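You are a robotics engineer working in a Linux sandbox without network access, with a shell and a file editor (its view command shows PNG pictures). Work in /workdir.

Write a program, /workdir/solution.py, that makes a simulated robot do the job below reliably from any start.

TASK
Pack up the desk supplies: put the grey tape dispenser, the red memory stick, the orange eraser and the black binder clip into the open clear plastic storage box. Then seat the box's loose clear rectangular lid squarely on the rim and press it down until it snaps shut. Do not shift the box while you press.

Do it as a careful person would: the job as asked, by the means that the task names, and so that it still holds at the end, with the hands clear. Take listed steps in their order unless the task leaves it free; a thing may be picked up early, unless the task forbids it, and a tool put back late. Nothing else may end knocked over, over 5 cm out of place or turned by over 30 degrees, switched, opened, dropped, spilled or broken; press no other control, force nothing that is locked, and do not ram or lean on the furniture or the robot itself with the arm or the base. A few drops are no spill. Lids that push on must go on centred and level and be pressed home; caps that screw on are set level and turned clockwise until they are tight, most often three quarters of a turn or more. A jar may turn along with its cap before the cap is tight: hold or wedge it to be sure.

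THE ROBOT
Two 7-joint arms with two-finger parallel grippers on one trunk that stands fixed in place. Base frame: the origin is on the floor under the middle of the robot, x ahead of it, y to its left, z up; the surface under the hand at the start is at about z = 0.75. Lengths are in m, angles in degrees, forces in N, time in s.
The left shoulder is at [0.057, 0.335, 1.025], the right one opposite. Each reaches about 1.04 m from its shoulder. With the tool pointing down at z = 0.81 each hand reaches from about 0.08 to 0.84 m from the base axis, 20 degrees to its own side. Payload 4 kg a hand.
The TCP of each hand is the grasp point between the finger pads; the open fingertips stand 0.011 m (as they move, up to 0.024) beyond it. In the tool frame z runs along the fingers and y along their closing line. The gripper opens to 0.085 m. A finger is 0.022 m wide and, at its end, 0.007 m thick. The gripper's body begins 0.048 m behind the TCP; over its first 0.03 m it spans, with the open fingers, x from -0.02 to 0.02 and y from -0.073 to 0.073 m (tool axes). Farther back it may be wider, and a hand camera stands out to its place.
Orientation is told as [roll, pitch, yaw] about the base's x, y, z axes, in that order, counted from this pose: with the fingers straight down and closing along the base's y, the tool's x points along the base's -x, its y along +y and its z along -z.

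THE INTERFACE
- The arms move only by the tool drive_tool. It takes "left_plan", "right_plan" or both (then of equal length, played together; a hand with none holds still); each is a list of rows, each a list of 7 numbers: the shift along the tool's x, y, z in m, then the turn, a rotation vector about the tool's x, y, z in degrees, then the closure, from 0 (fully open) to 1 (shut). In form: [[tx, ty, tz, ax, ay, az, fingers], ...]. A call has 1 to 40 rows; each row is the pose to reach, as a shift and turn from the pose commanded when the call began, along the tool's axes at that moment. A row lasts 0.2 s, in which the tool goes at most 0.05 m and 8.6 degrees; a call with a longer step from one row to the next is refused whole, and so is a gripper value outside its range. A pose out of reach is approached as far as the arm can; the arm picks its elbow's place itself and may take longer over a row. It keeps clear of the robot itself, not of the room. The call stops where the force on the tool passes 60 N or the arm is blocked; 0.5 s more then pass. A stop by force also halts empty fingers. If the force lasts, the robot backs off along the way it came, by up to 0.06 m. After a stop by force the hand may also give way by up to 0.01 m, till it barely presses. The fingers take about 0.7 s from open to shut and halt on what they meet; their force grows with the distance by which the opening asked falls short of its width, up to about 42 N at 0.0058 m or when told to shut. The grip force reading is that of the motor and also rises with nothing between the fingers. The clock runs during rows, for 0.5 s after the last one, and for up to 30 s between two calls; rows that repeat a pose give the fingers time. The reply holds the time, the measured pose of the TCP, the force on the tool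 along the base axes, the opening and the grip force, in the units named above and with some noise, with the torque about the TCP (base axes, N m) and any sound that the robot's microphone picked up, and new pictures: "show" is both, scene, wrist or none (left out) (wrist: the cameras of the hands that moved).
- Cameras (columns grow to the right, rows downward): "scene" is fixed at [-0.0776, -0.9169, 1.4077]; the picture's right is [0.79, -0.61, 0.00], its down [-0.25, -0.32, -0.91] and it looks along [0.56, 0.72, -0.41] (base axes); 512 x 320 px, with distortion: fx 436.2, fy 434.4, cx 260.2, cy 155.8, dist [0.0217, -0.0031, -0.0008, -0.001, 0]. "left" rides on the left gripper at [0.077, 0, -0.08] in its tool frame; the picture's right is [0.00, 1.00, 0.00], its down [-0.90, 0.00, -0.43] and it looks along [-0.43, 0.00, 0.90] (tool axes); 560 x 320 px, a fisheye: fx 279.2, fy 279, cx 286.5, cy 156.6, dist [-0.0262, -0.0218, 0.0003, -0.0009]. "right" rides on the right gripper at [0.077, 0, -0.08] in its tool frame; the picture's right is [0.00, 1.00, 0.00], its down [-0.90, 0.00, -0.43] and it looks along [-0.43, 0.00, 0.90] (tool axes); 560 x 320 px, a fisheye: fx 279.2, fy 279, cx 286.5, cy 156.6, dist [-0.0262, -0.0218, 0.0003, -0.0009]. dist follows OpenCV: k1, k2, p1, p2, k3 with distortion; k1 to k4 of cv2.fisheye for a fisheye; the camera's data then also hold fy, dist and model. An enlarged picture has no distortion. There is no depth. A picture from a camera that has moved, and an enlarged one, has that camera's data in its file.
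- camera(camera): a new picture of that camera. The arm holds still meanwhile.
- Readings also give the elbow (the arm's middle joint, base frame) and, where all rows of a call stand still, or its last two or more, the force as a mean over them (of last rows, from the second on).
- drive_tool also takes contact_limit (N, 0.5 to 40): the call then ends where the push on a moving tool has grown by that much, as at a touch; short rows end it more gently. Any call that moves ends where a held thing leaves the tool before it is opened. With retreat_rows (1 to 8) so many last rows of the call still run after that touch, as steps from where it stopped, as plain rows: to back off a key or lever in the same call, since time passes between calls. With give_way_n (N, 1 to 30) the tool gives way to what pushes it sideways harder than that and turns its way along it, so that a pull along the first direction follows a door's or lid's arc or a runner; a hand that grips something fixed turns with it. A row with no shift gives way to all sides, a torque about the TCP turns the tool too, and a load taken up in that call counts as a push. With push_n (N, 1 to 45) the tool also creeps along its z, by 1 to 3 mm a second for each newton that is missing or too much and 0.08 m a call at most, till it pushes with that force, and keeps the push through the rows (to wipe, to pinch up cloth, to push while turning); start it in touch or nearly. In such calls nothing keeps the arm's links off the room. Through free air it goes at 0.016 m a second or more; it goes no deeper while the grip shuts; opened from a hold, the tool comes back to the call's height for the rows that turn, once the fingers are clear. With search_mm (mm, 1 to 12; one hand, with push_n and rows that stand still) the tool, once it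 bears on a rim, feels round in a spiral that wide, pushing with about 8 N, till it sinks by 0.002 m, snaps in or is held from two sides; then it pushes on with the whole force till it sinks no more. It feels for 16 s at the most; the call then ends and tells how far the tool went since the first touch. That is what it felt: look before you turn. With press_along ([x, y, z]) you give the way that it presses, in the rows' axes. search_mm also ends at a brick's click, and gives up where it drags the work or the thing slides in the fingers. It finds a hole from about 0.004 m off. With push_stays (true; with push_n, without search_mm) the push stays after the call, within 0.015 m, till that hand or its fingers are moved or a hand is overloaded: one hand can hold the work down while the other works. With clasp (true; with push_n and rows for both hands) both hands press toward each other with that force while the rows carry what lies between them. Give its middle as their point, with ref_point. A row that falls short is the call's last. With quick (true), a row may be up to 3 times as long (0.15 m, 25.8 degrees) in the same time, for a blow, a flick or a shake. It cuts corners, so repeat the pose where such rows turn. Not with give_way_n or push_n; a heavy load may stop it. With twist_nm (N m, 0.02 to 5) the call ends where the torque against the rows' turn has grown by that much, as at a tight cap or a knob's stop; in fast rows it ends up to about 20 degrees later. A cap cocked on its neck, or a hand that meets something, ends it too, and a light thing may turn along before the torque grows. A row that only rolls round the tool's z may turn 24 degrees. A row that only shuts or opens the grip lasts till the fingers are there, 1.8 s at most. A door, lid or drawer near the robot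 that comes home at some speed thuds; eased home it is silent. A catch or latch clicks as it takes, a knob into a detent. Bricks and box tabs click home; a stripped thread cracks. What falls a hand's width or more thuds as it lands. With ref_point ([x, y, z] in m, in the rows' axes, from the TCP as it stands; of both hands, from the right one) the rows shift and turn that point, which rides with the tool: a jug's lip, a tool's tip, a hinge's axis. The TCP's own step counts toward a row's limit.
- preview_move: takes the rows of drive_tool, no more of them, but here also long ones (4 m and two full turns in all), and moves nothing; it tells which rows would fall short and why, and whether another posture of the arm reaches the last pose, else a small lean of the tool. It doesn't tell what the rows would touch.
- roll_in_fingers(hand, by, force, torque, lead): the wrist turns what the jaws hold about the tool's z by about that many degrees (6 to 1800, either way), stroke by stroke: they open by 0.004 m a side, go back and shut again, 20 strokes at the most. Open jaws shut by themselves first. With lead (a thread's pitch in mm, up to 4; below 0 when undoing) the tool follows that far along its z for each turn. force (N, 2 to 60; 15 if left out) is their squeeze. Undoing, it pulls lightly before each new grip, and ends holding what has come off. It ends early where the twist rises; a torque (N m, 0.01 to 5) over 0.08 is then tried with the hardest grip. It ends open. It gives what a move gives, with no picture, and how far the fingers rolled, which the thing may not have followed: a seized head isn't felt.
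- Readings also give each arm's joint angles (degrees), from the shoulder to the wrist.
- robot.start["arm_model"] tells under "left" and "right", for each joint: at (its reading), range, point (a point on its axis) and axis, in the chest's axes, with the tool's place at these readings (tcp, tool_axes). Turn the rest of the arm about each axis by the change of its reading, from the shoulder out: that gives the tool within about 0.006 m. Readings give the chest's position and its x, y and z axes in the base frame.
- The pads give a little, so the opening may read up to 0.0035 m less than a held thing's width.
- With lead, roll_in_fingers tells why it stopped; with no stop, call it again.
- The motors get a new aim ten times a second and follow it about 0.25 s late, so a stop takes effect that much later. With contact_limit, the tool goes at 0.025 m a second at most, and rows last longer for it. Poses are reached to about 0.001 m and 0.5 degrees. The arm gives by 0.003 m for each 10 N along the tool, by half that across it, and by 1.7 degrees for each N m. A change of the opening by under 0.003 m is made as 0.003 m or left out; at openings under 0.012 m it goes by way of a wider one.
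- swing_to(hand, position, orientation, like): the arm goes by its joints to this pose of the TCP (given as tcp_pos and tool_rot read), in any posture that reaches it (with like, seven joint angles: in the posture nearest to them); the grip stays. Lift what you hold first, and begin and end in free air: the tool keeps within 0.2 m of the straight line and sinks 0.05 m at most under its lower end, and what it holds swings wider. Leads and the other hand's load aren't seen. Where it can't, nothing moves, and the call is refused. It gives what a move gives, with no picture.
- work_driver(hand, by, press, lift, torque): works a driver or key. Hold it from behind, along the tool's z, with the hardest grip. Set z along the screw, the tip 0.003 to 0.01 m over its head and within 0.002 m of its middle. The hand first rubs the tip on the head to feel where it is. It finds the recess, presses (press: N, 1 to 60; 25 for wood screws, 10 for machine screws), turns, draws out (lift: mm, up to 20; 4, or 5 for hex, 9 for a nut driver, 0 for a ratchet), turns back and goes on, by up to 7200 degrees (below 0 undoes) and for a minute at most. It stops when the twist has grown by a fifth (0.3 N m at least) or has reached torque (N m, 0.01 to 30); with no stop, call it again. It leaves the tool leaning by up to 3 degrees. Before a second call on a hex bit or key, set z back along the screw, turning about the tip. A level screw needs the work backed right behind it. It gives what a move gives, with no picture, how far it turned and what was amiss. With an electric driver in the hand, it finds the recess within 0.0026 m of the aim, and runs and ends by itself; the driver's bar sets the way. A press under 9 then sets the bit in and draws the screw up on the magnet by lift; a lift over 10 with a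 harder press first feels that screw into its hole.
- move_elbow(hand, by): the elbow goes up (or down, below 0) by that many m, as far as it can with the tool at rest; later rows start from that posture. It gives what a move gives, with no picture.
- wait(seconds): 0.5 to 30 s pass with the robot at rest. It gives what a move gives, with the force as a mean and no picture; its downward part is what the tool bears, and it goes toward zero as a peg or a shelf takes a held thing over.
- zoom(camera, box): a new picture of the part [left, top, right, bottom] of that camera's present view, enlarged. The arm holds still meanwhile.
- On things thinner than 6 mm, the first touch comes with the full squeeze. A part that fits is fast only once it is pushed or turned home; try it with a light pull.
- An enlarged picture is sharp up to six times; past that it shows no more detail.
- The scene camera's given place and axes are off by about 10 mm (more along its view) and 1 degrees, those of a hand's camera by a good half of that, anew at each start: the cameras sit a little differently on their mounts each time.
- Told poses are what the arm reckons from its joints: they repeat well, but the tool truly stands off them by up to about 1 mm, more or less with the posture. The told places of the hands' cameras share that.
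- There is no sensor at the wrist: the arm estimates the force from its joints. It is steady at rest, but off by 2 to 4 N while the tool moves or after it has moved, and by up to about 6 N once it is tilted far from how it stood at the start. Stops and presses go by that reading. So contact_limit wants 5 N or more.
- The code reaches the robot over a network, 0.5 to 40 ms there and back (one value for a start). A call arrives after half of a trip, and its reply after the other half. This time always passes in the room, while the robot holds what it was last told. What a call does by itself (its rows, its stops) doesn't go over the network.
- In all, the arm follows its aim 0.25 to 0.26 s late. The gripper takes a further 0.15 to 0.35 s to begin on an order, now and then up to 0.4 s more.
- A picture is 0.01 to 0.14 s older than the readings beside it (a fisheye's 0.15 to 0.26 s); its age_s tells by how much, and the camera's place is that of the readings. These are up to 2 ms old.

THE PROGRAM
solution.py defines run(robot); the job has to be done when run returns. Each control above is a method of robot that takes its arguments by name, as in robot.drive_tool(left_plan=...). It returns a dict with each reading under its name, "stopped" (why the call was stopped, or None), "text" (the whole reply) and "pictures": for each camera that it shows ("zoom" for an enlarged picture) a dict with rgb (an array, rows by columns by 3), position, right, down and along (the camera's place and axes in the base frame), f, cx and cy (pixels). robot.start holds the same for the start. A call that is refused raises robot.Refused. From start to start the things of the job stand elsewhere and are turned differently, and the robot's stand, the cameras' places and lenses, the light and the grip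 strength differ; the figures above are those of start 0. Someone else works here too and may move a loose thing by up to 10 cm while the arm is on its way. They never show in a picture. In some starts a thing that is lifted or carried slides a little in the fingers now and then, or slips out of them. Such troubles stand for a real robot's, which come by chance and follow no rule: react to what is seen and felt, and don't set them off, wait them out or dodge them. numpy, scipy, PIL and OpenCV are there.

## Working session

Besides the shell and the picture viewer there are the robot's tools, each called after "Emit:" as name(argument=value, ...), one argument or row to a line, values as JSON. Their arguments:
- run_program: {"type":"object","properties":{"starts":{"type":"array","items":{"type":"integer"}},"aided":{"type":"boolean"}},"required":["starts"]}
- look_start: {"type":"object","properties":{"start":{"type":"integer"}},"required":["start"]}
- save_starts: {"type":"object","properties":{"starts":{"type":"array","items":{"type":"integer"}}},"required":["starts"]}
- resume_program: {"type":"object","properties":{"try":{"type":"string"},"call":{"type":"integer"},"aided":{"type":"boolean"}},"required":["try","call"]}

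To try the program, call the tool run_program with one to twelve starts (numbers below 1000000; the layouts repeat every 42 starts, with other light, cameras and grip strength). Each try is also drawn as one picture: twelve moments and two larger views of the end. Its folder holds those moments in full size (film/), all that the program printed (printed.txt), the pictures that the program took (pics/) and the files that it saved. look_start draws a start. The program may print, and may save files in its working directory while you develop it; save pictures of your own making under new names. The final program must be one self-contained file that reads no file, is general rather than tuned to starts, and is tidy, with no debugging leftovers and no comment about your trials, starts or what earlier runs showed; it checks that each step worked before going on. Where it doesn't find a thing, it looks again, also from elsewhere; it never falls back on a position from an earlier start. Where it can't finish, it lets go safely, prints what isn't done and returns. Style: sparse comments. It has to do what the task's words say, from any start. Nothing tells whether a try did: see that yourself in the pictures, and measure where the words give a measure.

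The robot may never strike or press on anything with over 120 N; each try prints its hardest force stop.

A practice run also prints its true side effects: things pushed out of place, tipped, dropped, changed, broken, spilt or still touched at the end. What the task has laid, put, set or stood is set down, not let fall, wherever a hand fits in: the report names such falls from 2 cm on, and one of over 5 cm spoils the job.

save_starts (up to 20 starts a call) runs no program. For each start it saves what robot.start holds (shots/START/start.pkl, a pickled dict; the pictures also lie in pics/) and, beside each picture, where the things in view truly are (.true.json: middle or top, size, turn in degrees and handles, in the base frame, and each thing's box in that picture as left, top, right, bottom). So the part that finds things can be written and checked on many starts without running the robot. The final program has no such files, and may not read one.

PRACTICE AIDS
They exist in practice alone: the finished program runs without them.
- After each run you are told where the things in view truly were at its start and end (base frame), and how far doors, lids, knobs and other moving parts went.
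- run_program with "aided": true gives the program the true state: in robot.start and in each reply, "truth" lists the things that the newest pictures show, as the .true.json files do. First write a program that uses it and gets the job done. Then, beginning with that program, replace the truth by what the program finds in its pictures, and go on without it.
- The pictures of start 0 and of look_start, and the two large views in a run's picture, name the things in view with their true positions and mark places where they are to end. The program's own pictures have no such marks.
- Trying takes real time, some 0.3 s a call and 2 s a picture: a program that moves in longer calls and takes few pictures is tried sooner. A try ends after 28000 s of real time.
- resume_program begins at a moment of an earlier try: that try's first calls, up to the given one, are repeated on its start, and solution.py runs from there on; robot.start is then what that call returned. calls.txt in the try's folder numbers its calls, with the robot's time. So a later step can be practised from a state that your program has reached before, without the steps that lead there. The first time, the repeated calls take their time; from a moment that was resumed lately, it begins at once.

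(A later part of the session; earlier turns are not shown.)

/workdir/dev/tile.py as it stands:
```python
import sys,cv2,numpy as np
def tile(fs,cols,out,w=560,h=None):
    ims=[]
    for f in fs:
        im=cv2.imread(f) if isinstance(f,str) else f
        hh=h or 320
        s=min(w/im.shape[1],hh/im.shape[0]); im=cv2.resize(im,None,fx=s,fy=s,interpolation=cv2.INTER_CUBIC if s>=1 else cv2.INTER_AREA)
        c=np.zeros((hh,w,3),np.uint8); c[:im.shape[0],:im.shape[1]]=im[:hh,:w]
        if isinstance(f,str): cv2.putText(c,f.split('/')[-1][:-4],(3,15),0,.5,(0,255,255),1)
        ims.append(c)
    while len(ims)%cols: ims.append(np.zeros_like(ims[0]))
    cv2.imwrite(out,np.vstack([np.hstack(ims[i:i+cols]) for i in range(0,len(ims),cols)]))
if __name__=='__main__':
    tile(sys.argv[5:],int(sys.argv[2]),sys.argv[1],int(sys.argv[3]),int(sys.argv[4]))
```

```bash
cd /workdir; cat src/c_things.py src/d_vision.py
```

```text
# ---------------------------------------------------------------- things and the hand's shape

class Thing:
    """A rounded block standing on a level surface; `yaw` is the bearing of its length."""

    def __init__(self, name, size, corner=0.0, xy=(0.0, 0.0), yaw=0.0, foot=DESK):
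        self.name, self.size, self.corner = name, np.array(size), corner
        self.xy, self.yaw, self.foot = np.array(xy[:2], float), float(yaw), foot

    def at(self, xy, yaw, foot=None):
        return Thing(self.name, self.size, self.corner, xy, yaw, self.foot if foot is None else foot)

    @property
    def top(self):
        return self.foot + self.size[2]

    @property
    def centre(self):
        return point(self.xy, self.foot + self.size[2] / 2)

    def outside(self, points):
        """Signed distance from the footprint."""
        c, s = np.cos(np.radians(self.yaw)).item(), np.sin(np.radians(self.yaw)).item()
        x, y = points[..., 0] - float(self.xy[0]), points[..., 1] - float(self.xy[1])
        u = abs(c * x + s * y) - float(self.size[0] / 2 - self.corner)
        v = abs(c * y - s * x) - float(self.size[1] / 2 - self.corner)
        return np.sqrt(np.maximum(u, 0) ** 2 + np.maximum(v, 0) ** 2) + np.minimum(np.maximum(u, v), 0) - self.corner

    def gap(self, points):
        return np.maximum(self.outside(points), points[..., 2] - float(self.top))

    def outline(self, spacing):
        """Points round the footprint, from its middle and unturned, with their outward normals."""
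        half = self.size[:2] / 2 - self.corner
        points, normals = [], []
        for side in range(4):
            normal, along = heading(90.0 * side), heading(90.0 * side + 90)
            out, run = half[side % 2], half[1 - side % 2]
            for t in np.linspace(-run, run, int(2 * run / spacing) + 2):
                points.append((out + self.corner) * normal + t * along)
                normals.append(normal)
            for angle in np.linspace(0, 90, int(1.57 * self.corner / spacing) + 2)[1:-1]:
                normals.append(heading(90.0 * side + angle))
                points.append(out * normal + run * along + self.corner * normals[-1])
        return np.array(points), np.array(normals)

    def shell(self, spacing=0.02):
        ring = self.outline(spacing)[0]
        return np.vstack([ring - UP * self.size[2] / 2, ring + UP * self.size[2] / 2])


BOX = Thing("storage box", (0.228, 0.154, 0.102), 0.022)
LID = Thing("lid", (0.236, 0.162, 0.010), 0.026)
TAPE = Thing("tape dispenser", (0.150, 0.058, 0.072), 0.004)
STICK = Thing("memory stick", (0.065, 0.019, 0.011))
ERASER = Thing("eraser", (0.062, 0.022, 0.012))
CLIP = Thing("binder clip", (0.053, 0.032, 0.017))
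BOX_WALL, BOX_TAPER, BOX_FLOOR = 0.003, 0.005, DESK + 0.002
FULL_OPENING, PAD_HALF_WIDTH = 0.085, 0.011


def finger_angle(width):
    return np.arccos((width / 2 - 0.0057) / 0.0575) - 0.8716


def fingertip(width):
    """How far the fingertips stand beyond the TCP."""
    angle = finger_angle(width)
    return 0.037 * np.sin(angle) + 0.044 * np.cos(angle) - 0.033


def hand_parts(width):
    """The gripper's fingers, links and camera as convex point sets in the tool frame."""
    angle, tip, pad = finger_angle(width), fingertip(width), width / 2
    knee = (pad + 0.0255, tip - 0.051)
    crank = (0.0306 + 0.0315 * np.cos(angle) + 0.0038 * np.sin(angle),
             0.0315 * np.sin(angle) - 0.0038 * np.cos(angle) - 0.0835)
    chains = [[(0.011, pad, tip - 0.037), (0.011, pad, tip), (0.011, pad + 0.007, tip), (0.009, pad + 0.0135, tip - 0.009),
               (0.011, pad + 0.0135, tip - 0.037)],
              [(0.0195, pad + 0.006, tip - 0.039), (0.015, knee[0] + 0.005, knee[1] + 0.005), (0.015, knee[0] + 0.0065, knee[1]),
               (0.015, crank[0] + 0.0065, crank[1]), (0.015, crank[0] + 0.004, crank[1] - 0.006), (0.02, 0.03, -0.092),
               (0.02, 0.015, -0.075), (0.0195, pad, tip - 0.045)]]
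    parts = []
    for chain in np.array(chains[0]), np.array(chains[1]):
        edge = np.vstack([np.linspace(a, b, int(np.linalg.norm(b - a) / 0.011) + 1, endpoint=False)
                          for a, b in zip(chain, np.roll(chain, -1, 0))])
        parts += [np.vstack([edge * (1, side, 1), edge * (-1, side, 1)]) for side in (1, -1)]
    for xs, ys, zs in (((-0.02, 0.02), (-0.03, 0, 0.03), (-0.049, -0.06, -0.072)),
                       ((0.064, 0.081, 0.098), (-0.014, 0.014), (-0.084, -0.1, -0.116)),
                       ((-0.054, -0.04), (-0.015, 0.015), (-0.085, -0.103, -0.121)),
                       ((0.045, 0.079), (-0.046, 0, 0.046), (-0.137, -0.168))):
        parts.append(np.array([(x, y, z) for x in xs for y in ys for z in zs]))
    rings = ((0.03, -0.083), (0.0375, -0.095), (0.0375, -0.11), (0.0375, -0.125), (0.046, -0.14), (0.046, -0.17))
    parts.append(np.vstack([radius * heading(np.arange(0.0, 360, 30)) + UP * z for radius, z in rings]))
    return parts


def hand_points(width):
    return np.vstack(hand_parts(width))


# ---------------------------------------------------------------- seeing

class View:
    """A hand camera's picture; `mount` (shift, then turn) corrects the camera's told place."""

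    def __init__(self, picture, mount, hidden=()):
        self.picture, self.mount = picture, np.array(mount)
        self.told_axes = np.array([picture["right"], picture["down"], picture["along"]], float).T
        self.told_place = np.array(picture["position"], float)
        self.focal = np.array([picture["f"], picture.get("fy", picture["f"])])
        self.middle = np.array([picture["cx"], picture["cy"]])
        self.angles = np.linspace(0, 1.25, 2000)
        self.radii = self.angles * (1 + sum(k * self.angles ** (2 * i + 2) for i, k in enumerate(picture["dist"])))
        rgb = np.asarray(picture["rgb"])
        rows, columns = np.indices(rgb.shape[:2])
        blind = (np.hypot(columns - self.middle[0], rows - self.middle[1]) > 0.93 * self.focal[0]).astype(np.uint8)
        for part in hidden:
            ahead = part[(part - self.told_place) @ self.told_axes[:, 2] > 0.02]
            if len(ahead) > 2:
                cv2.fillConvexPoly(blind, cv2.convexHull(self.project(ahead).astype(np.int32)), 1)
        margin = 9 if self.mount.any() else 31
        blind = cv2.dilate(blind, np.ones((margin, margin), np.uint8)) > 0
        self.colour = np.log(rgb.astype(np.float32) + 6)
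        self.colour -= self.desk_colour(self.colour[~blind])
        self.colour[blind] = np.nan

    @staticmethod
    def desk_colour(pixels):
        light = pixels[pixels[:, 1] > np.percentile(pixels[:, 1], 80) - 0.5]
        warmth = light[:, 0] - light[:, 2]
        low, high = np.percentile(warmth, (45, 90))
        return np.median(light[(warmth >= low) & (warmth <= high)], 0)

    def camera(self, mount=None):
        mount = self.mount if mount is None else mount
        return self.told_place + self.told_axes @ mount[:3], self.told_axes @ turn(mount[3:])

    def project(self, points):
        place, axes = self.camera()
        local = (points - place) @ axes
        off = np.hypot(local[..., 0], local[..., 1]) + 1e-12
        radius = np.interp(np.arctan2(off, local[..., 2]), self.angles, self.radii, right=3.0)
        return local[..., :2] * (radius / off)[..., None] * self.focal + self.middle

    def on_level(self, pixels, z, mount=None):
        place, axes = self.camera(mount)
        flat = (pixels - self.middle) / self.focal
        radius = np.linalg.norm(flat, axis=-1, keepdims=True) + 1e-12
        angle = np.interp(radius, self.radii, self.angles)
        rays = np.concatenate([flat / radius * np.sin(angle), np.cos(angle)], -1) @ axes.T
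        return place + rays * ((z - place[2]) / rays[..., 2])[..., None]

    def sample(self, points):
        """Log colours relative to the desk's at a 2-d array of points; NaN where nothing is seen."""
        pixels = self.project(points).astype(np.float32)
        return cv2.remap(self.colour, pixels, None, cv2.INTER_LINEAR, borderValue=(np.nan,) * 3)


def grid(centre, half, step, z, yaw=0.0):
    """Points on a level, indexed [along the yaw, across it]."""
    u, v = (np.arange(-round(h / step), round(h / step) + 1) * step for h in np.broadcast_to(half, 2))
    return point(centre, z) + u[:, None, None] * heading(yaw) + v[None, :, None] * heading(yaw + 90.0)


def plastic(colour):
    """Rises where the bluish clear plastic covers what lies behind it."""
    return colour[..., 2] - 0.5 * colour[..., 0]


def search_outline(view, shape, centre, half, step=0.005):
    """The pose within `half` of `centre` at which the shape's outline stands out most."""
    border = int(0.16 / step)
    levels = [grid(centre, np.add(half, border * step), step, z) for z in (shape.top, shape.foot)]
    images = [plastic(view.sample(level)) for level in levels]
    inner = levels[0][border:-border, border:-border]
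    to_camera = (view.camera()[0] - inner).astype(np.float32)

    def shifted(image, offset):
        i, j = border + np.rint(offset[:2] / step).astype(int)
        return image[i:i + inner.shape[0], j:j + inner.shape[1]]

    best, found = -1.0, None
    for yaw in range(0, 180, 3):
        points, normals = (part @ turn_z(float(yaw)).T for part in shape.outline(0.022))
        score = np.zeros(inner.shape[:2], np.float32)
        for spot, normal in zip(points, normals):
            steps = [shifted(image, spot - (0.006 + inset) * normal) - shifted(image, spot + (0.006 - inset) * normal)
                     for image, inset in zip(images, (0.0, BOX_TAPER * (shape.name == BOX.name)))]
            beyond = to_camera @ normal.astype(np.float32) > spot @ normal
            score += np.nan_to_num(np.clip(np.where(beyond, steps[1], steps[0]), -0.04, 0.08))
        if score.max() > best:
            best, found = score.max(), shape.at(inner.reshape(-1, 3)[score.argmax()], yaw)
    return found


def outline_edges(view, thing, reach):
    """Pixels and heights of the edge found within `reach` of the thing's outline, and how many were sought."""
    points, normals = (part @ turn_z(thing.yaw).T for part in thing.outline(0.007))
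    points += point(thing.xy, thing.top)
    count = len(points)
    beyond = ((view.camera()[0] - points) * normals).sum(1) > -0.005
    if thing.name == BOX.name:
        points, normals = points[~beyond], normals[~beyond]
    else:
        points[:, 2] -= np.where(beyond, thing.size[2], 0.001)
    pixel = (view.camera()[0][2] - thing.top) / view.focal[0]
    offsets = np.arange(-reach - 3 * pixel, reach + 3 * pixel, pixel / 3)
    lines = points[:, None] + offsets[:, None] * normals[:, None]
    tangents = np.cross(UP, normals)[:, None]
    profiles = np.mean([plastic(view.sample(lines + t * tangents)) for t in np.linspace(-0.003, 0.003, 5)], 0)
    slopes = -ndimage.gaussian_filter1d(profiles, 3.0, axis=1, order=1, mode="nearest", truncate=3.0)[:, 8:-8] * 7.5
    seen = np.isfinite(slopes).all(1)
    slopes, points, normals = slopes[seen], points[seen], normals[seen]
    peak = slopes.argmax(1)
    inner = np.clip(peak, 1, slopes.shape[1] - 2)
    before, top, after = (slopes[np.arange(len(peak)), inner + k] for k in (-1, 0, 1))
    clear = (peak == inner) & (top > 0.025)
    shift = offsets[8 + inner] + pixel / 3 * 0.5 * (after - before) / np.maximum(2 * top - before - after, 1e-9)
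    edge = (points + shift[:, None] * normals)[clear]
    return view.project(edge), edge[:, 2], count


def fit_outline(views, thing, calibrate=False):
    """Refines the thing's pose on its edges in the views, and if asked the camera's mount as well.

    Returns the thing and the share of its outline that was found where it should be."""
    swell = 0.0
    for reach in (0.016, 0.008, 0.004, 0.003):
        edges = [outline_edges(view, thing, reach) for view in views]
        if sum(len(heights) for _, heights, _ in edges) < 20:
            return thing, 0.0
        mount = views[0].mount

        def misfit(values):
            trial = thing.at(values[:2] / 1000, values[2])
            trial_mount = np.append(values[4:7] / 1000, values[7:]) if calibrate else None
            gaps = [trial.outside(view.on_level(pixels, heights, trial_mount)) * 1000 - values[3]
                    for view, (pixels, heights, _) in zip(views, edges)]
            return np.concatenate(gaps + [values[3:] * (0.5, 0.1, 0.1, 0.1, 1, 1, 1)[:len(values) - 3]])

        start = [*thing.xy * 1000, thing.yaw, swell] + ([*mount[:3] * 1000, *mount[3:]] if calibrate else [])
        fit = least_squares(misfit, start, loss="cauchy", f_scale=reach * 150, x_scale="jac", max_nfev=30)
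        thing, swell = thing.at(fit.x[:2] / 1000, fit.x[2]), fit.x[3]
        for view in views if calibrate else ():
            view.mount = np.append(fit.x[4:7] / 1000, fit.x[7:])
    return thing, float((abs(fit.fun) < 1.0).sum() / sum(count for _, _, count in edges))


def redness(colour):
    return colour[..., 0] - colour[..., 1]


def yellowness(colour):
    return colour[..., 1] - colour[..., 2]


def desk_like(colour):
    return (abs(redness(colour)) < 0.12) & (abs(yellowness(colour) + 0.01) < 0.12) & (colour[..., 1] > -0.65)


def patch_masks(kind, colour, step):
    """Masks that may hold the small item's telling patch of colour."""
    red, yellow, light = redness(colour), yellowness(colour), colour[..., 1]
    if kind.name == STICK.name:
        return [(red > level) & (yellow < 0.15) for level in (0.5, 0.32)]
    if kind.name == ERASER.name:
        return [(red > level / 2) & (yellow > level) for level in (0.55, 0.35)]
    around = cv2.morphologyEx(np.nan_to_num(light, nan=-3), cv2.MORPH_CLOSE, np.ones((int(0.045 / step),) * 2, np.uint8))
    return [(light < around - level) & (red < 0.2) for level in (0.95, 0.75, 0.55)]


# The patch at each small item's rear end: its longer and shorter side, and the height it is seen at.
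PATCH = {STICK.name: (0.051, 0.019, 0.009), ERASER.name: (0.038, 0.022, 0.010), CLIP.name: (0.032, 0.020, 0.012)}


def find_patches(view, kind, centre, half, step):
    length, width, height = PATCH[kind.name]
    crosswise = kind.name == CLIP.name
    level = grid(centre, half, step, DESK + height)
    colour = cv2.GaussianBlur(view.sample(level), None, 0.0008 / step)
    unseen, on_desk = np.isnan(colour[..., 0]), desk_like(colour)
    for mask in patch_masks(kind, colour, step):
        mask = cv2.morphologyEx(mask.astype(np.uint8), cv2.MORPH_CLOSE, np.ones((3, 3), np.uint8))
        for contour in cv2.findContours(mask, cv2.RETR_EXTERNAL, cv2.CHAIN_APPROX_NONE)[0]:
            if not 0.3 < cv2.contourArea(contour) * step ** 2 / (length * width) < 2.6:
                continue
            blob = cv2.drawContours(np.zeros_like(mask), [contour], 0, 1, -1)
            spots = level[blob > 0][:, :2]
            spread, directions = np.linalg.eigh(np.cov(spots.T))
            sizes = np.sqrt(12 * spread[::-1])
            ring = cv2.dilate(blob, np.ones((2 * int(0.012 / step) + 1,) * 2, np.uint8)) > blob
            badness = (2 * abs(np.log(sizes[0] / length)) + 0.8 * abs(np.log(sizes[1] / width))
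                       + 2 * abs(1 - len(spots) * step ** 2 / sizes.prod()) + 2 * unseen[ring].mean())
            if crosswise:
                inside = colour[blob > 0]
                badness += (1.5 * max(0.0, 0.8 - on_desk[ring].mean()) + 5 * max(0.0, np.median(redness(inside)) + 0.02)
                            + 2 * max(0.0, np.median(inside[:, 1]) + 0.8))
            if badness < 1:
                xy, yaw, own = spots.mean(0), bearing(directions[:, 1 - crosswise]), sizes[1] if crosswise else length + 0.001
                yaw += 180 * (end_detail(view, xy, yaw + 180, own) > end_detail(view, xy, yaw, own))
                yield kind.at(xy + (kind.size[0] - own) / 2 * heading(yaw)[:2], yaw, DESK), badness


def end_detail(view, xy, yaw, length):
    """How much fine detail (a plug, a bare end, handles) lies just beyond one end of a patch."""
    beyond = grid(xy + (length / 2 + 0.009) * heading(yaw)[:2], (0.004, 0.016), 0.001, DESK + 0.007, yaw)
    return np.sort(np.nan_to_num(abs(np.diff(view.sample(beyond)[..., 1].mean(0), 2))))[-8:].mean()


def find_dispenser(view, centre, half, step, yaws):
    """The best match of a yellow strip of tape in a bluish grey frame."""
    level = grid(centre, np.add(half, 0.08), step, DESK + 0.058)
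    colour = view.sample(level)
    yellow = np.nan_to_num(np.clip(yellowness(colour), -0.2, 0.28) * (redness(colour) < 0.15))
    window = grid((0, 0), 0.085, step, 0.0)
    matches = []
    for yaw in yaws:
        body, strip = (Thing("", size, yaw=yaw).outside(window) for size in ((0.142, 0.055, 0), (0.120, 0.019, 0)))
        strip, frame, beyond = (cv2.filter2D(yellow, -1, (part / part.sum()).astype(np.float32), borderType=cv2.BORDER_CONSTANT)
                                for part in (strip < 0, (body < 0) & (strip > 0.003), (body > 0) & (body < 0.008)))
        match = np.minimum((strip - 1.3 * frame + 0.3 * beyond) / 0.38, strip / 0.16)
        matches.append((TAPE.at(level.reshape(-1, 3)[match.argmax()], yaw), 1.8 * max(0.0, 1 - match.max()), match.max()))
    return max(matches, key=lambda found: found[2])[:2]


def find_item(view, kind, centre, half, step):
    """Sightings of the item within `half` of `centre`, each with how badly it matches (0 to 1), best first."""
    if kind.name == TAPE.name:
        item, _ = find_dispenser(view, centre, half, 0.003, np.arange(0.0, 180, 6))
        item, badness = find_dispenser(view, item.xy, 0.01, step, item.yaw + np.arange(-5.0, 5.1, 1))
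        light = np.nan_to_num(view.sample(grid(item.xy, (0.05, 0.018), 0.002, DESK + 0.05, item.yaw))[..., 1])
        yaw = item.yaw + 180 * (light[:15].mean() < light[-15:].mean())
        found = [(item.at(item.xy + 0.005 * heading(yaw)[:2], yaw), badness)]
    else:
        found = find_patches(view, kind, centre, half, step)
    return sorted((sighting for sighting in found if sighting[1] < 1), key=lambda sighting: sighting[1])


def find_front_edge(view):
    """How far ahead the desk begins on the robot's left."""
    level = grid((0.5, 0.28), (0.14, 0.2), 0.004, DESK)
    colour = view.sample(level)
    seen = np.isfinite(colour[..., 0])
    share = (desk_like(colour) & seen).sum(1) / np.maximum(seen.sum(1), 1)
    off_desk = np.nonzero((share < 0.5) & (seen.sum(1) > 10))[0]
    return level[off_desk.max() if len(off_desk) else 0, 0, 0]


class Clutter(Thing):
    """Other things on the desk, as a map of the distance to them."""

    STEP = 0.004

    def __init__(self, level, mask, height):
        super().__init__("clutter", (0.0, 0.0, height), xy=level[0, 0])
        self.distance = np.ones(mask.shape, np.float32)
        if mask.any():
            self.distance[:] = (ndimage.distance_transform_edt(~mask) - ndimage.distance_transform_edt(mask)) * self.STEP

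    def outside(self, points):
        i, j = (np.clip(((points[..., k] - float(self.xy[k])) / self.STEP + 0.5).astype(int), 0, self.distance.shape[k] - 1)
                for k in (0, 1))
        return self.distance[i, j]


def without_specks(mask, size):
    return cv2.morphologyEx(mask.astype(np.uint8), cv2.MORPH_OPEN, np.ones((size, size), np.uint8))


def find_tall_clutter(view, front_edge):
    """Large dark things, such as a file rack."""
    level = grid((0.75, -0.1), (0.45, 0.7), Clutter.STEP, DESK)
    dark = (view.sample(level)[..., 1] < -1.0) & (level[..., 0] > front_edge + 0.05)
    dark = without_specks(cv2.morphologyEx(without_specks(dark, 3), cv2.MORPH_CLOSE, np.ones((3, 3), np.uint8)), 13)
    mask = np.zeros_like(dark)
    for contour in cv2.findContours(dark, cv2.RETR_EXTERNAL, cv2.CHAIN_APPROX_NONE)[0]:
        if cv2.contourArea(contour) * Clutter.STEP ** 2 > 0.01:
            cv2.fillConvexPoly(mask, cv2.convexHull(contour), 1)
    return Clutter(level, mask > 0, 0.29)


def find_low_clutter(view, front_edge, lid, known):
    """Whatever else lies on the lid's side of the desk."""
    level = grid((0.7, 0.25), (0.45, 0.65), Clutter.STEP, DESK)
    colour = view.sample(level)
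    mask = (yellowness(colour) < -0.13) | (colour[..., 1] < -0.7)
    mask &= (level[..., 0] > front_edge + 0.015) & (level[..., 1] > lid.xy[1])
    camera = view.camera()[0]
    for thing in known:
        for z in thing.foot, thing.top:
            mask &= thing.outside(camera + (level - camera) * (camera[2] - z) / (camera[2] - DESK)) > 0.02
    return Clutter(level, without_specks(mask, 3) > 0, 0.09)
```

```bash
cd /workdir; cat src/e_plan.py src/f_lid.py
```

```text
# ---------------------------------------------------------------- planning a pick and a put

TRAVEL_FLOOR = BOX.top + 0.025
GRIP_SPOT = {TAPE.name: (0.0, 0.0), STICK.name: (-0.020, 0.008), ERASER.name: (-0.017, 0.017), CLIP.name: (-0.017, -0.016)}
ROOMY = 0.012
STRETCH = 0.730


def maximise(rate, low, high, draws=8000, rounds=8):
    """Random search with shrinking steps; returns the best row of parameters."""
    random = np.random.default_rng(0)
    low, high = np.array(low, float), np.array(high, float)
    rows = random.uniform(low, high, (draws, len(low)))
    scores = rate(rows)
    for stage in range(rounds):
        keep = np.argsort(-scores)[:max(8, 96 >> stage)]
        rows, scores = rows[keep], scores[keep]
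        fresh = rows[random.integers(len(rows), size=500)]
        fresh += (high - low) * 0.12 * 0.72 ** stage * random.normal(size=fresh.shape) * (random.random(fresh.shape) < 0.5)
        fresh = np.clip(fresh, low, high)
        rows, scores = np.vstack([rows, fresh]), np.append(scores, rate(fresh))
    return rows[scores.argmax()]


def posed(points, place, axes):
    return points.astype(np.float32) @ np.swapaxes(axes, 1, 2).astype(np.float32) + place[:, None].astype(np.float32)


def way_out(axes, blend, rise):
    """The shift that backs the hand out by `rise` in height, between upright and along the fingers."""
    return (UP + blend[:, None] * (axes[:, :, 2] / np.minimum(axes[:, 2:, 2], -0.3) - UP)) * rise


def room_in_box(box, points):
    depth = float(box.top) - points[..., 2]
    return np.maximum(-box.outside(points) - BOX_WALL - depth * (BOX_TAPER / float(box.size[2])), -depth)


class Goal:
    """Where an item may be set down: inside `area` (with walls, if it is the box), clear of `neighbours`."""

    def __init__(self, area, neighbours, cost):
        self.area, self.neighbours, self.cost = area, neighbours, cost
        self.walled = area.name == BOX.name
        self.floor = BOX_FLOOR if self.walled else DESK


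class Transfer:
    """One way for one hand to grip an item, and the search for its best poses."""

    PICK, PUT = slice(0, 5), slice(5, 11)

    def __init__(self, hand, item, endwise, obstacles):
        self.hand, self.item, self.endwise = hand, item, endwise
        self.obstacles = [thing for thing in obstacles if thing.outside(item.centre) < 0.2]
        self.heavy = item.name == TAPE.name
        self.width = item.size[0 if endwise else 1]
        self.opening = min(self.width + 0.020, FULL_OPENING)
        self.release = min(self.width + 0.009, FULL_OPENING)
        first, last = (0.0, 0.0) if endwise else GRIP_SPOT[item.name]
        pitch, tilt = (32, 20) if self.heavy else (42, 28)
        self.low = [0, -pitch, -8, first, 0, -0.45, -0.45, -180, -tilt, -tilt, 0]
        self.high = [1, pitch, 8, last, 1, 0.45, 0.45, 180, tilt, tilt, 1]

    def pick_poses(self, rows):
        """Tool poses at the item, the ways out, and how the item will sit in the tool frame."""
        flip, pitch, roll, spot, blend = rows.T
        item, tip = self.item, fingertip(self.width)
        facing = item.yaw + 90 * self.endwise + 180 * (flip > 0.5)
        level = attitude(facing, pitch, facing)
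        axes = leaning(roll, facing + 90) @ level
        place = item.centre + spot[:, None] * heading(item.yaw) - axes[:, :, 2] * (tip - (0.014 if self.heavy else 0.004))
        place -= (0.009 * np.sin(np.radians(pitch)))[:, None] * -heading(facing)
        lowest = tip * axes[:, 2, 2] - PAD_HALF_WIDTH * abs(axes[:, 2, 0]) - (self.opening / 2 + 0.005) * abs(axes[:, 2, 1])
        place[:, 2] = item.foot + (0.014 if self.heavy else 0.0015) - lowest
        offset = np.einsum("nji,nj->ni", level, item.centre - place) * (1, 0, 1)
        return place, axes, way_out(axes, blend, TRAVEL_FLOOR - item.foot), (offset, np.swapaxes(level, 1, 2) @ turn_z(item.yaw))

    def put_poses(self, rows, hold, goal):
        """Tool poses with the item just down, the ways out, and the item's middle and axes there."""
        u, v, yaw, tilt_x, tilt_y, blend = rows.T
        area, (offset, held_axes) = goal.area, hold
        item_axes = turn(np.stack([tilt_x, tilt_y, 0 * yaw], -1)) @ turn_z(area.yaw + yaw)
        axes = item_axes @ np.swapaxes(held_axes, 1, 2)
        centre = area.centre + np.stack([u, v, 0 * u], -1) * area.size @ turn_z(area.yaw).T
        to_centre = (axes @ offset[..., None])[..., 0]
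        finger_low = (to_centre[:, 2] - fingertip(self.width) * axes[:, 2, 2] + PAD_HALF_WIDTH * abs(axes[:, 2, 0])
                      + (self.release / 2 + 0.007) * abs(axes[:, 2, 1]))
        centre[:, 2] = goal.floor + np.maximum(abs(item_axes[:, 2]) @ self.item.size / 2, finger_low)
        return centre - to_centre, axes, way_out(axes, blend, TRAVEL_FLOOR - goal.floor), centre, item_axes

    def reach(self, place, axes, back):
        return np.minimum(reach_margin(self.hand, place, axes, STRETCH), reach_margin(self.hand, place + back, axes, STRETCH))

    def pick_room(self, place, axes, back):
        item, points = self.item, posed(hand_points(self.opening), place, axes)
        room = points[..., 2].min(1) - item.foot + ROOMY
        if self.heavy:
            roll = Thing("roll", (0.135, 0.022, item.size[2]), 0.0, item.xy, item.yaw, item.foot)
            room = np.minimum(room, roll.gap(points).min(1) + 0.004)
        for share in (0.0, 0.3, 0.6):
            moved = points + (share * back[:, None]).astype(np.float32)
            for thing in self.obstacles:
                room = np.minimum(room, thing.gap(moved).min(1))
        return room

    def put_room(self, place, axes, back, shell, goal):
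        points = np.concatenate([posed(hand_points(self.release), place, axes), shell], 1)
        room = np.full(len(place), 1.0)
        for thing in goal.neighbours:
            room = np.minimum(room, thing.gap(points).min(1) + (0.005 if thing.size[2] < 0.03 else 0.0))
        for share in (0.0, 0.25, 0.5, 0.75) if goal.walled else ():
            room = np.minimum(room, room_in_box(goal.area, points + (share * back[:, None]).astype(np.float32)).min(1))
        return room

    def rate(self, rows, goal, hold=None):
        """Scores and least margins; with `hold` the item is in the hand already and only the put counts."""
        margins, cost = np.full((4, len(rows)), ROOMY), np.zeros(len(rows))
        pick = None
        if hold is None:
            *pick, hold = self.pick_poses(rows[:, self.PICK])
            margins[0] = self.reach(*pick) + 0.002
            cost += 0.00004 * abs(rows[:, 1]) + 0.0007 * abs(rows[:, 2]) + 0.002 * self.endwise
            cost += 0.06 * abs(rows[:, 3] - np.mean(GRIP_SPOT[self.item.name]))
        *put, centre, item_axes = self.put_poses(rows[:, self.PUT], hold, goal)
        shell = posed(self.item.shell(), centre, item_axes)
        margins[1] = self.reach(*put) + 0.002
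        if goal.walled:
            margins[2] = room_in_box(goal.area, shell).min(1)
        hopeful = margins.min(0) > -0.01
        margins[2:, ~hopeful] -= 0.1
        margins[2, hopeful] = self.put_room(*(part[hopeful] for part in put), shell[hopeful], goal)
        if pick:
            margins[3, hopeful] = self.pick_room(*(part[hopeful] for part in pick))
        cost += (0.6 if self.heavy else 0.3) * (centre[:, 2] - goal.floor - self.item.size[2] / 2) + goal.cost(shell)
        margins = np.minimum(margins, ROOMY)
        least = margins.min(0)
        return least + 3 * np.minimum(least - 0.004, 0) + 0.2 * margins.sum(0) - cost, least

    def solve(self, goal, hold=None):
        self.row = maximise(lambda rows: self.rate(rows, goal, hold)[0], self.low, self.high)[None]
        self.score, self.margin = (float(value[0]) for value in self.rate(self.row, goal, hold))
        if hold is None:
            *pick, hold = self.pick_poses(self.row[:, self.PICK])
            self.pick = [part[0] for part in pick]
        self.hold = hold
        *self.put, centre, item_axes = (part[0] for part in self.put_poses(self.row[:, self.PUT], hold, goal))
        self.outcome = self.item.at(centre, bearing(item_axes[:, 0]), goal.floor)
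        return self


def best_transfer(item, goal, obstacles, hands=HANDS):
    grips = (False, True) if item.name in (STICK.name, ERASER.name) else (False,)
    options = [Transfer(hand, item, endwise, obstacles) for hand in hands for endwise in grips
               if np.linalg.norm(item.centre - SHOULDER[hand]) < 1.0]
    return max((option.solve(goal) for option in options), key=lambda option: option.score, default=None)


# ---------------------------------------------------------------- planning the lid's way

LEANS = np.arange(0.0, 43.0, 3.0)
SIDE = {"left": 1, "right": -1}
SEATED_FOOT = BOX.top - 0.006
SHUT_HAND = hand_points(0.0)
DRAG_COST, CLASP_COST = 0.005, 0.011


def clasp_axis(lid, crosswise):
    """The bearing from the right hand to the left one across the lid's ends (crosswise: its long sides)."""
    return (lid.yaw + 90 * crosswise) % 180


def clasp_poses(hand, lid, crosswise, leans, gap=0.0):
    """Poses in which the side of the shut fingers lies flat against the lid's skirt."""
    axis = clasp_axis(lid, crosswise)
    sine, cosine = np.sin(np.radians(leans))[..., None], np.cos(np.radians(leans))[..., None]
    place = point(lid.xy, lid.foot + 0.0012) + SIDE[hand] * (lid.size[int(crosswise)] / 2 + PAD_HALF_WIDTH + gap) * heading(axis)
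    place = place - heading(axis - 90) * (0.024 * sine - 0.007 * cosine + 0.002) + UP * (0.0243 * cosine + 0.007 * sine)
    return place, attitude(axis + 0 * leans, leans, axis - 90 + 0 * leans)


def clasp_margins(lid, shifts, obstacles):
    """The least margin of reach and room, indexed [shift of the lid, crosswise, hand, lean]."""
    margins = np.full((len(shifts), 2, 2, len(LEANS)), -1.0, np.float32)
    lift = UP * max(TRAVEL_FLOOR - lid.foot, 0.035)
    for crosswise, (index, hand) in product((0, 1), enumerate(HANDS)):
        if abs(clasp_axis(lid, crosswise) - 90) > 68:
            continue
        place, axes = clasp_poses(hand, lid, crosswise, LEANS, 0.012)
        place, axes = place + shifts[:, None], np.broadcast_to(axes, (len(shifts), *axes.shape))
        margin = np.minimum(reach_margin(hand, place, axes, STRETCH), reach_margin(hand, place + lift, axes, STRETCH))
        hopeful = margin > -0.01
        points = posed(SHUT_HAND[::2], place[hopeful], axes[hopeful])
        for thing in obstacles:
            margin[hopeful] = np.minimum(margin[hopeful], thing.gap(points).min(1) - 0.005)
        margins[:, crosswise, index] = margin
    return margins


def carry_worth(start, end):
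    """What the best clasp that suits both places is worth, from their margins."""
    margin = np.minimum(start, end).max(-1).min(-1).max(-1)
    return np.minimum(margin, 0.02) + 3 * np.minimum(margin - 0.005, 0)


def best_clasp(start, end):
    both = np.minimum(start, end)
    crosswise = int(both.max(-1).min(-1).argmax())
    choice = (np.minimum(both[crosswise], 0.03) - 0.0002 * abs(LEANS - 24)).argmax(1)
    return crosswise, dict(zip(HANDS, LEANS[choice]))


def plan_lid(lid, box, clutter, front_edge):
    """The lid's next pose on its way to the rim and the clasp that takes it there (None: slide it).

    Where no clasp suits both the lid's place and the rim, it is slid or set down turned first."""
    obstacles = [box] + clutter
    seat = lid.at(box.xy, box.yaw, SEATED_FOOT)
    at_seat = clasp_margins(seat, np.zeros((1, 3)), clutter)[0]
    shifts = np.array([lid.centre] + [(x, y, lid.centre[2]) for x in np.arange(front_edge + 0.09, front_edge + 0.36, 0.025)
                                      for y in np.arange(-0.05, 0.41, 0.025)]) - lid.centre
    poses = [lid.at(lid.xy, lid.yaw + angle) for angle in range(0, 180, 15)]

    def room(pose, shifts):
        rim = pose.outline(0.03)[0] @ turn_z(pose.yaw).T + pose.centre + shifts[:, None]
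        return np.minimum.reduce([rim[..., 0] - front_edge + 0.03] + [thing.outside(rim) for thing in obstacles]).min(1)

    margins = np.full((len(poses), len(shifts), *at_seat.shape), -1.0, np.float32)
    for pose, margin in zip(poses, margins):
        free = room(pose, shifts) > 0.015
        free[0] |= pose is poses[0]
        margin[free] = clasp_margins(pose, shifts[free], obstacles)
    direct = carry_worth(margins, at_seat)
    onward = np.maximum(direct, direct.max(1, keepdims=True) - DRAG_COST)
    way = np.minimum.reduce([room(lid, shifts * share) for share in (0.15, 0.3, 0.45, 0.6, 0.8, 1.0)])
    best, step = -0.025, None
    for index in np.nonzero(way >= min(0.006, way[0] - 0.002))[0]:
        cost = (DRAG_COST + 0.01 * np.linalg.norm(shifts[index]) + 0.2 * max(0.0, 0.015 - way[index])) if index else 0.0
        start = margins[0, index]
        if carry_worth(start, start) - cost <= best:
            continue
        via = np.minimum(carry_worth(start, margins), onward - 0.001) + 0.1 * (direct - onward).clip(-0.02) - CLASP_COST
        via -= 0.002 * np.linalg.norm(shifts - shifts[index], axis=1)
        turned, spot = np.unravel_index(via.argmax(), via.shape)
        stop = lid.at(lid.xy + shifts[spot, :2], poses[turned].yaw)
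        for worth, pose, end in (direct[0, index], seat, at_seat), (via.max(), stop, margins[turned, spot]):
            if worth - cost > best:
                best = worth - cost
                step = (lid.at(lid.xy + shifts[index, :2], lid.yaw), None) if index else (pose, best_clasp(start, end))
    plan_lid.best = best
    return step
```

```bash
cd /workdir; cat dev/exp.py; echo ------; cat dev/exp_survey.py; echo ------; cat dev/common.py dev/data.py; ls runs | tail -30
```

```text
def carry(b,c,d,turn=0,step=0.015,astep=2,F=25,**k):
    n=max(2,int(np.ceil(1.5*max(np.linalg.norm(d)/step,abs(turn)/astep))))
    P={}
    T=(1-np.cos(np.pi*np.arange(1,n+1)/n))/2
    for h in SH:
        b.cmd[h]=p,R=b.pose(h)
        P[h]=[(c+np.array(d)*t+Rz(turn*t)@(p-c),Rz(turn*t)@R) for t in T]
    if F: k.update(clasp=True,push_n=F)
    return b.play(P,**k)
def lid(r):
    t=truth(r,'box lid'); return np.array(t['centre']),t['yaw']
def probe(b,h,xy,top=0.875,lean=25,tow=0,f=6):
    t=np.radians(lean); R=att(180+tow,lean,tow)
    off=-dirv(tow)*(0.024*np.sin(t)-0.011*np.cos(t))+Z*(0.024*np.cos(t)+0.011*np.sin(t))
    b.go(h,np.array([*xy,top])+off,R)
    r=b.go(h,np.array([*xy,0.848])+off,R,step=0.002,contact_limit=f)
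    z=r[h+'_tcp_pos'][2]-off[2]; print('PROBE',np.round(xy,3),round(z,4),r[h+'_ft_force'])
    return z
def rep(r):
    t=truth(r,'box lid'); m=(np.array(r['left_tcp_pos'])+r['right_tcp_pos'])/2
    print('REL',r['t'],t['centre'],t['yaw'],t['foot_top_z'],np.round(t['centre']-m,4),round(np.linalg.norm(np.array(r['left_tcp_pos'])-r['right_tcp_pos']),4)); return t['centre'][2]>0.85
def hand_at(c,axis,side,lean,gap,zb,half=0.118):
    t=np.radians(lean); tow=axis-90
    R=att(axis+180,lean,tow)
    p=np.array([c[0],c[1],zb])+side*(half+0.011+gap)*dirv(axis)
    p=p-dirv(tow)*(0.024*np.sin(t)-0.007*np.cos(t)+0.002)+Z*(0.0243*np.cos(t)+0.007*np.sin(t))
    return p,R
def rigid(b,c,d,turn=0,step=0.02,astep=3,**k):
    n=max(2,int(np.ceil(1.5*max(np.linalg.norm(d)/step,abs(turn)/astep))))
    T=(1-np.cos(np.pi*np.arange(1,n+1)/n))/2
    return b.play({h:[(c+np.array(d)*t+Rz(turn*t)@(b.cmd[h][0]-c),Rz(turn*t)@b.cmd[h][1]) for t in T] for h in SH},**k)
def squeeze(b,ax,s,**k):
    return b.go2((b.cmd['left'][0]-s*dirv(ax),b.cmd['left'][1]),(b.cmd['right'][0]+s*dirv(ax),b.cmd['right'][1]),step=0.002,**k)
------

import pickle
def run(robot):
    a=Arms(robot); out=[]; TR={}
    def upd(r):
        for t in r.get('truth') or []: TR[t['name']]=t
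    upd(robot.start)
    T={'left':np.array([0.71,0.25,DESK]),'right':np.array([0.68,-0.24,DESK])}
    for h in HANDS:
        a.swing(h,*viewpoint(h,T[h],0.46,0),[0,20,0,70,0,60,0])
    def shot(h,tag):
        r=robot.camera(camera=h); upd(r)
        out.append(dict(hand=h,tag=tag,pic=r['pictures'][h],pose=a.pose(h),aim=a.aim[h],truth=dict(TR)))
    def view(h,tag,t,d,f=0):
        P=viewpoint(h,np.array(t),d,f)
        if P is None: print('none',h,tag); return
        if not a.move(h,*P,rest=2): print('FAIL',h,tag,a.reply['stopped'],a.reply[h+'_joint angles'])
        shot(h,tag)
    for h in HANDS: shot(h,'survey')
    c=lambda n,z:point(TR[n]['centre'],z)
    a.move('right',*viewpoint('right',np.array([0.5,-0.42,DESK]),0.46,0))
    for d,f in ((0.30,-60),(0.36,0),(0.30,60),(0.24,0)): view('left','lid',c('box lid',0.76),d,f)
    for n in ('memory stick','binder clip'): view('left',n,c(n,0.76),0.25)
    view('left','box',c('storage box',0.852),0.30)
    a.move('left',*viewpoint('left',np.array([0.5,0.45,DESK]),0.46,0))
    for d,f in ((0.27,-60),(0.34,0),(0.27,60),(0.21,0)): view('right','box',c('storage box',0.852),d,f)
    view('right','eraser',c('eraser',0.76),0.26)
    view('right','tape dispenser',c('tape dispenser',0.8),0.25)
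    pickle.dump(out,open('survey.pkl','wb'))
------
import sys,time,os; sys.path.insert(0,'/workdir/dev')
exec(''.join(open('/workdir/src/'+f).read() for f in sorted(os.listdir('/workdir/src')) if f.endswith('.py')))
from data import surveys
from tile import tile
def mkview(v,mount=np.zeros(6),w=0.085):
    p,R=v['pose']; return View(v['pic'],mount,[q@R.T+p for q in hand_parts(w)])
def true(v,k):
    t=v['truth']['box lid' if k is LID else k.name]; return k.at(t['centre'],t['yaw']+(90 if k is CLIP else 0))
def err(a,b): return np.round(np.append((a.xy-b.xy)*1000,wrap(a.yaw-b.yaw,180)),1)
import pickle,glob,numpy as np
def surveys():
    D={}
    for f in sorted(glob.glob('/workdir/runs/*/survey.pkl')):
        if '/019_' in f: continue
        D[int(f.split('_start')[1].split('/')[0])]=pickle.load(open(f,'rb'))
    return dict(sorted(D.items()))
002_start1
004_start0
005_start0
006_start1
007_start1
008_start0
009_start0
010_start0
011_start0
012_start0
013_start0
014_start0
015_start0
016_start0
017_start0
018_start0
019_start0
019_start10
020_start0
020_start1
020_start10
020_start11
020_start2
020_start3
020_start4
020_start5
020_start6
020_start7
020_start8
020_start9
```

```bash
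cd /workdir; cat dev/lib.py | head -150; echo -----; cat dev/t_lid.py dev/t_plan2.py dev/layouts.py
```

```text
import numpy as np, cv2, pickle
from scipy.spatial.transform import Rotation as Rot
R0=np.diag([-1.,1.,-1.]); Z=np.array([0,0,1.])
def rot(rpy): return Rot.from_euler('xyz',rpy,degrees=True).as_matrix()@R0
def rpy(R): return Rot.from_matrix(R@R0).as_euler('xyz',degrees=True)
def rv(v): return Rot.from_rotvec(v,degrees=True).as_matrix()
def Rz(a): return rv([0,0,a])
def dirv(a): return np.array([np.cos(np.radians(a)),np.sin(np.radians(a)),0])
def att(spin,lean=0,toward=0):
    "fingers pointing `lean` off the vertical, towards azimuth `toward`"
    return rv(-lean*dirv(toward+90))@Rz(spin)@R0
def split(R):
    z=R[:,2]; ax=np.cross(-Z,z); n=np.linalg.norm(ax)
    v=ax/max(n,1e-9)*np.degrees(np.arctan2(n,-z[2]))
    S=rv(-v)@R@R0
    return v,np.degrees(np.arctan2(S[1,0],S[0,0]))
def wrap(a): return (a+180)%360-180
SH={'left':np.array([0.057,0.335,1.025]),'right':np.array([0.057,-0.335,1.025])}
def spin_of(h,p,R):
    v,s=split(R); w=p-0.31*R[:,2]-SH[h]; az=np.degrees(np.arctan2(w[1],w[0]))
    mid=az+(140 if h=='left' else -140)
    return v,mid+wrap(s-mid)
def truth(r,name):
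    for t in r.get('truth',[]):
        if t['name']==name: return t
class Bot:
    def __init__(s,robot):
        s.r=robot; s.last=robot.start; s.g={h:float(np.clip(1-robot.start[h+'_width']/0.085,0,1)) for h in SH}
        s.cmd={h:s.pose(h) for h in s.g}
    def pose(s,h): return np.array(s.last[h+'_tcp_pos']),rot(s.last[h+'_tool_rot'])
    def path(s,h,p,R,step=0.045,astep=8,n=None):
        p0,Ra=s.cmd[h]; p=np.array(p,float)
        va,sa=spin_of(h,p0,Ra); vb,sb=spin_of(h,p,R)
        n=n or max(1,int(np.ceil(max(np.linalg.norm(p-p0)/step,(np.linalg.norm(vb-va)+abs(sb-sa))/astep))))
        return [(p0+(p-p0)*t,rv(va+(vb-va)*t)@Rz(sa+(sb-sa)*t)@R0) for t in np.arange(1,n+1)/n]
    def play(s,paths,**k):
        n=len(next(iter(paths.values())))
        for i in range(0,n,20 if n>40 else 40):
            j=min(n,i+(20 if n>40 else 40)); plans={}
            for h,pa in paths.items():
                p0,Ra=s.cmd[h]
                plans[h+'_plan']=[[*map(float,Ra.T@(p-p0)),*map(float,Rot.from_matrix(Ra.T@R).as_rotvec(degrees=True)),s.g[h]] for p,R in pa[i:j]]
            kk=dict(k)
            if j<n: kk.pop('show',None)
            s.last=r=s.r.drive_tool(**plans,**kk)
            odd=[l for l in r['text'].split('\n') if not l.startswith(('t:','left_','right_','chest','left joints','right joints'))]
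            for h,pa in paths.items():
                p,R=pa[j-1]; q,Q=s.pose(h); s.cmd[h]=(p,R)
                if r['stopped'] or 'out of reach' in r['text'] or 'push_n' in k: s.cmd[h]=(q,Q)
                print(h[0],np.round(p,4),np.round(rpy(R),1),'->',np.round((q-p)*1000,1),r[h+'_ft_force'],r[h+'_width'],[round(x) for x in r[h+'_joint angles']])
            if odd: print('   ',' | '.join(odd)[:400])
            if r['stopped']: break
        return s.last
    def go(s,h,p,R=None,g=None,step=0.045,astep=8,hold=0,**k):
        if g is not None: s.g[h]=g
        pa=s.path(h,p,s.cmd[h][1] if R is None else R,step,astep)
        return s.play({h:pa+[pa[-1]]*hold},**k)
    def go2(s,L,Rr,step=0.045,astep=8,**k):
        n=max(len(s.path('left',*L,step,astep)),len(s.path('right',*Rr,step,astep)))
        return s.play({'left':s.path('left',*L,n=n),'right':s.path('right',*Rr,n=n)},**k)
def tr(r,*names):
    for n in names:
        t=truth(r,n)
        print('   TRUE',n,t and (t['centre'],t['yaw'],t['tilt'],t['foot_top_z']))
-----
exec(open('/workdir/dev/common.py').read())
from layouts import layouts
import pickle
L=layouts()
sh={1:(.05,0),2:(.05,.05),4:(.05,0),6:(0,.05),7:(.05,-.05),9:(.05,0),10:(.05,0),15:(.05,0)}
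for s in eval(sys.argv[1]):
    T=L[s]; t0=time.time(); dx,dy=sh.get(s,(0,0))
    box=BOX.at(T[BOX.name]['centre'],T[BOX.name]['yaw']); lid=LID.at((0.82+dx,0.22+dy),90)
    rack=Thing('rack',(0.25,0.33,0.28),0,(0.943+dx,-0.414+dy),4); hs=Thing('h',(0.295,0.2,0.09),0.04,(0.795+dx,0.584+dy),-60); txt=f'{s:2d} {box.xy} {box.yaw%180:4.0f}:'
    for k in range(6):
        st=plan_lid(lid,box,[rack,hs],0.475+dx)
        if st is None: txt+=f' NONE'; break
        lid=st[0]; txt+=f' [{plan_lid.best*1e3:.0f}]'
        txt+=f'drag{lid.xy.round(2)}' if st[1] is None else f'{"seat" if lid.foot>0.8 else lid.xy.round(2)} y{lid.yaw%180:.0f}{"X" if st[1][0] else ""} {st[1][1]["left"]:.0f}/{st[1][1]["right"]:.0f}'
        if lid.foot>0.8: break
    print(txt,f'{time.time()-t0:.0f}s',flush=True)
import sys,time; sys.path.insert(0,'/workdir/dev')
exec(''.join(open('/workdir/src/'+f).read() for f in ('a_geom.py','b_motion.py','c_things.py','e_plan.py')))
from layouts import layouts
L=layouts()
orderB=len(sys.argv)>2
for s in eval(sys.argv[1]):
    T=L[s]; t0=time.time()
    mk=lambda k:k.at(T[k.name]['centre'],T[k.name]['yaw']+(90 if k is CLIP else 0))
    box=mk(BOX); items={k.name:mk(k) for k in (TAPE,STICK,ERASER,CLIP)}
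    dx=0.05 if s in (1,2,4,7,9,10,15) else 0
    rack=Thing('rack',(0.25,0.33,0.28),0,(0.943+dx,-0.414),4)
    near=box.xy-SHOULDER['right'][:2]; end=heading(box.yaw)*-np.sign(near@heading(box.yaw)[:2])
    obst=lambda n:[box,rack]+[v for k,v in items.items() if k!=n]
    tp=best_transfer(items[TAPE.name],Goal(box,[rack],lambda sh:-0.1*((sh.mean(1)-box.centre)@end)),obst(TAPE.name))
    res=tp.outcome; packed=[]; txt=f'{s:2d} tape {tp.hand[0]} {tp.margin*1e3:4.1f} p{tp.row[0,1]:3.0f} tilt{np.hypot(*tp.row[0,8:10]):3.0f} yaw{wrap(tp.row[0,7],180):4.0f} u{(res.centre-box.centre)@end*1e3:3.0f} |'
    if orderB: packed=[Thing('b',(0.15,0.058,0.05),0,res.xy,res.yaw,res.foot),Thing('r',(0.135,0.022,0.072),0,res.xy,res.yaw,res.foot)]; del items[TAPE.name]
    for k in (CLIP,ERASER,STICK):
        goal=Goal(box,[rack]+packed,lambda sh:0.6*np.clip(0.007-res.outside(sh).min(1),0,None))
        t=best_transfer(items[k.name],goal,obst(k.name)); rel=''
        ov=lambda t:res.outside(t.outcome.shell()@turn_z(t.outcome.yaw).T+t.outcome.centre).min()
        if t.score<0.008:
            it=k.at((0.52,-0.05),30); t2=best_transfer(it,goal,[],('right',)); rel=f'R({t.score*1e3:.0f})'; t=t2
        txt+=f' {k.name[:3]} {rel}{t.hand[0]}{"E" if t.endwise else ""} s{t.score*1e3:3.0f} m{t.margin*1e3:3.0f} t{np.hypot(*t.row[0,8:10]):2.0f} r{abs(t.row[0,2]):1.0f} o{ov(t)*1e3:3.0f} |'
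        packed.append(t.outcome); del items[k.name]
    print(txt,f'{time.time()-t0:.0f}s',flush=True)
import json,glob,re
def layouts():
    out={}
    for s in range(30):
        T={}
        for f in glob.glob(f'/workdir/shots/{s}/pics/*.true.json'):
            for t in json.load(open(f))['things']: T[t['name']]=t
        out[s]=T
    return out
```

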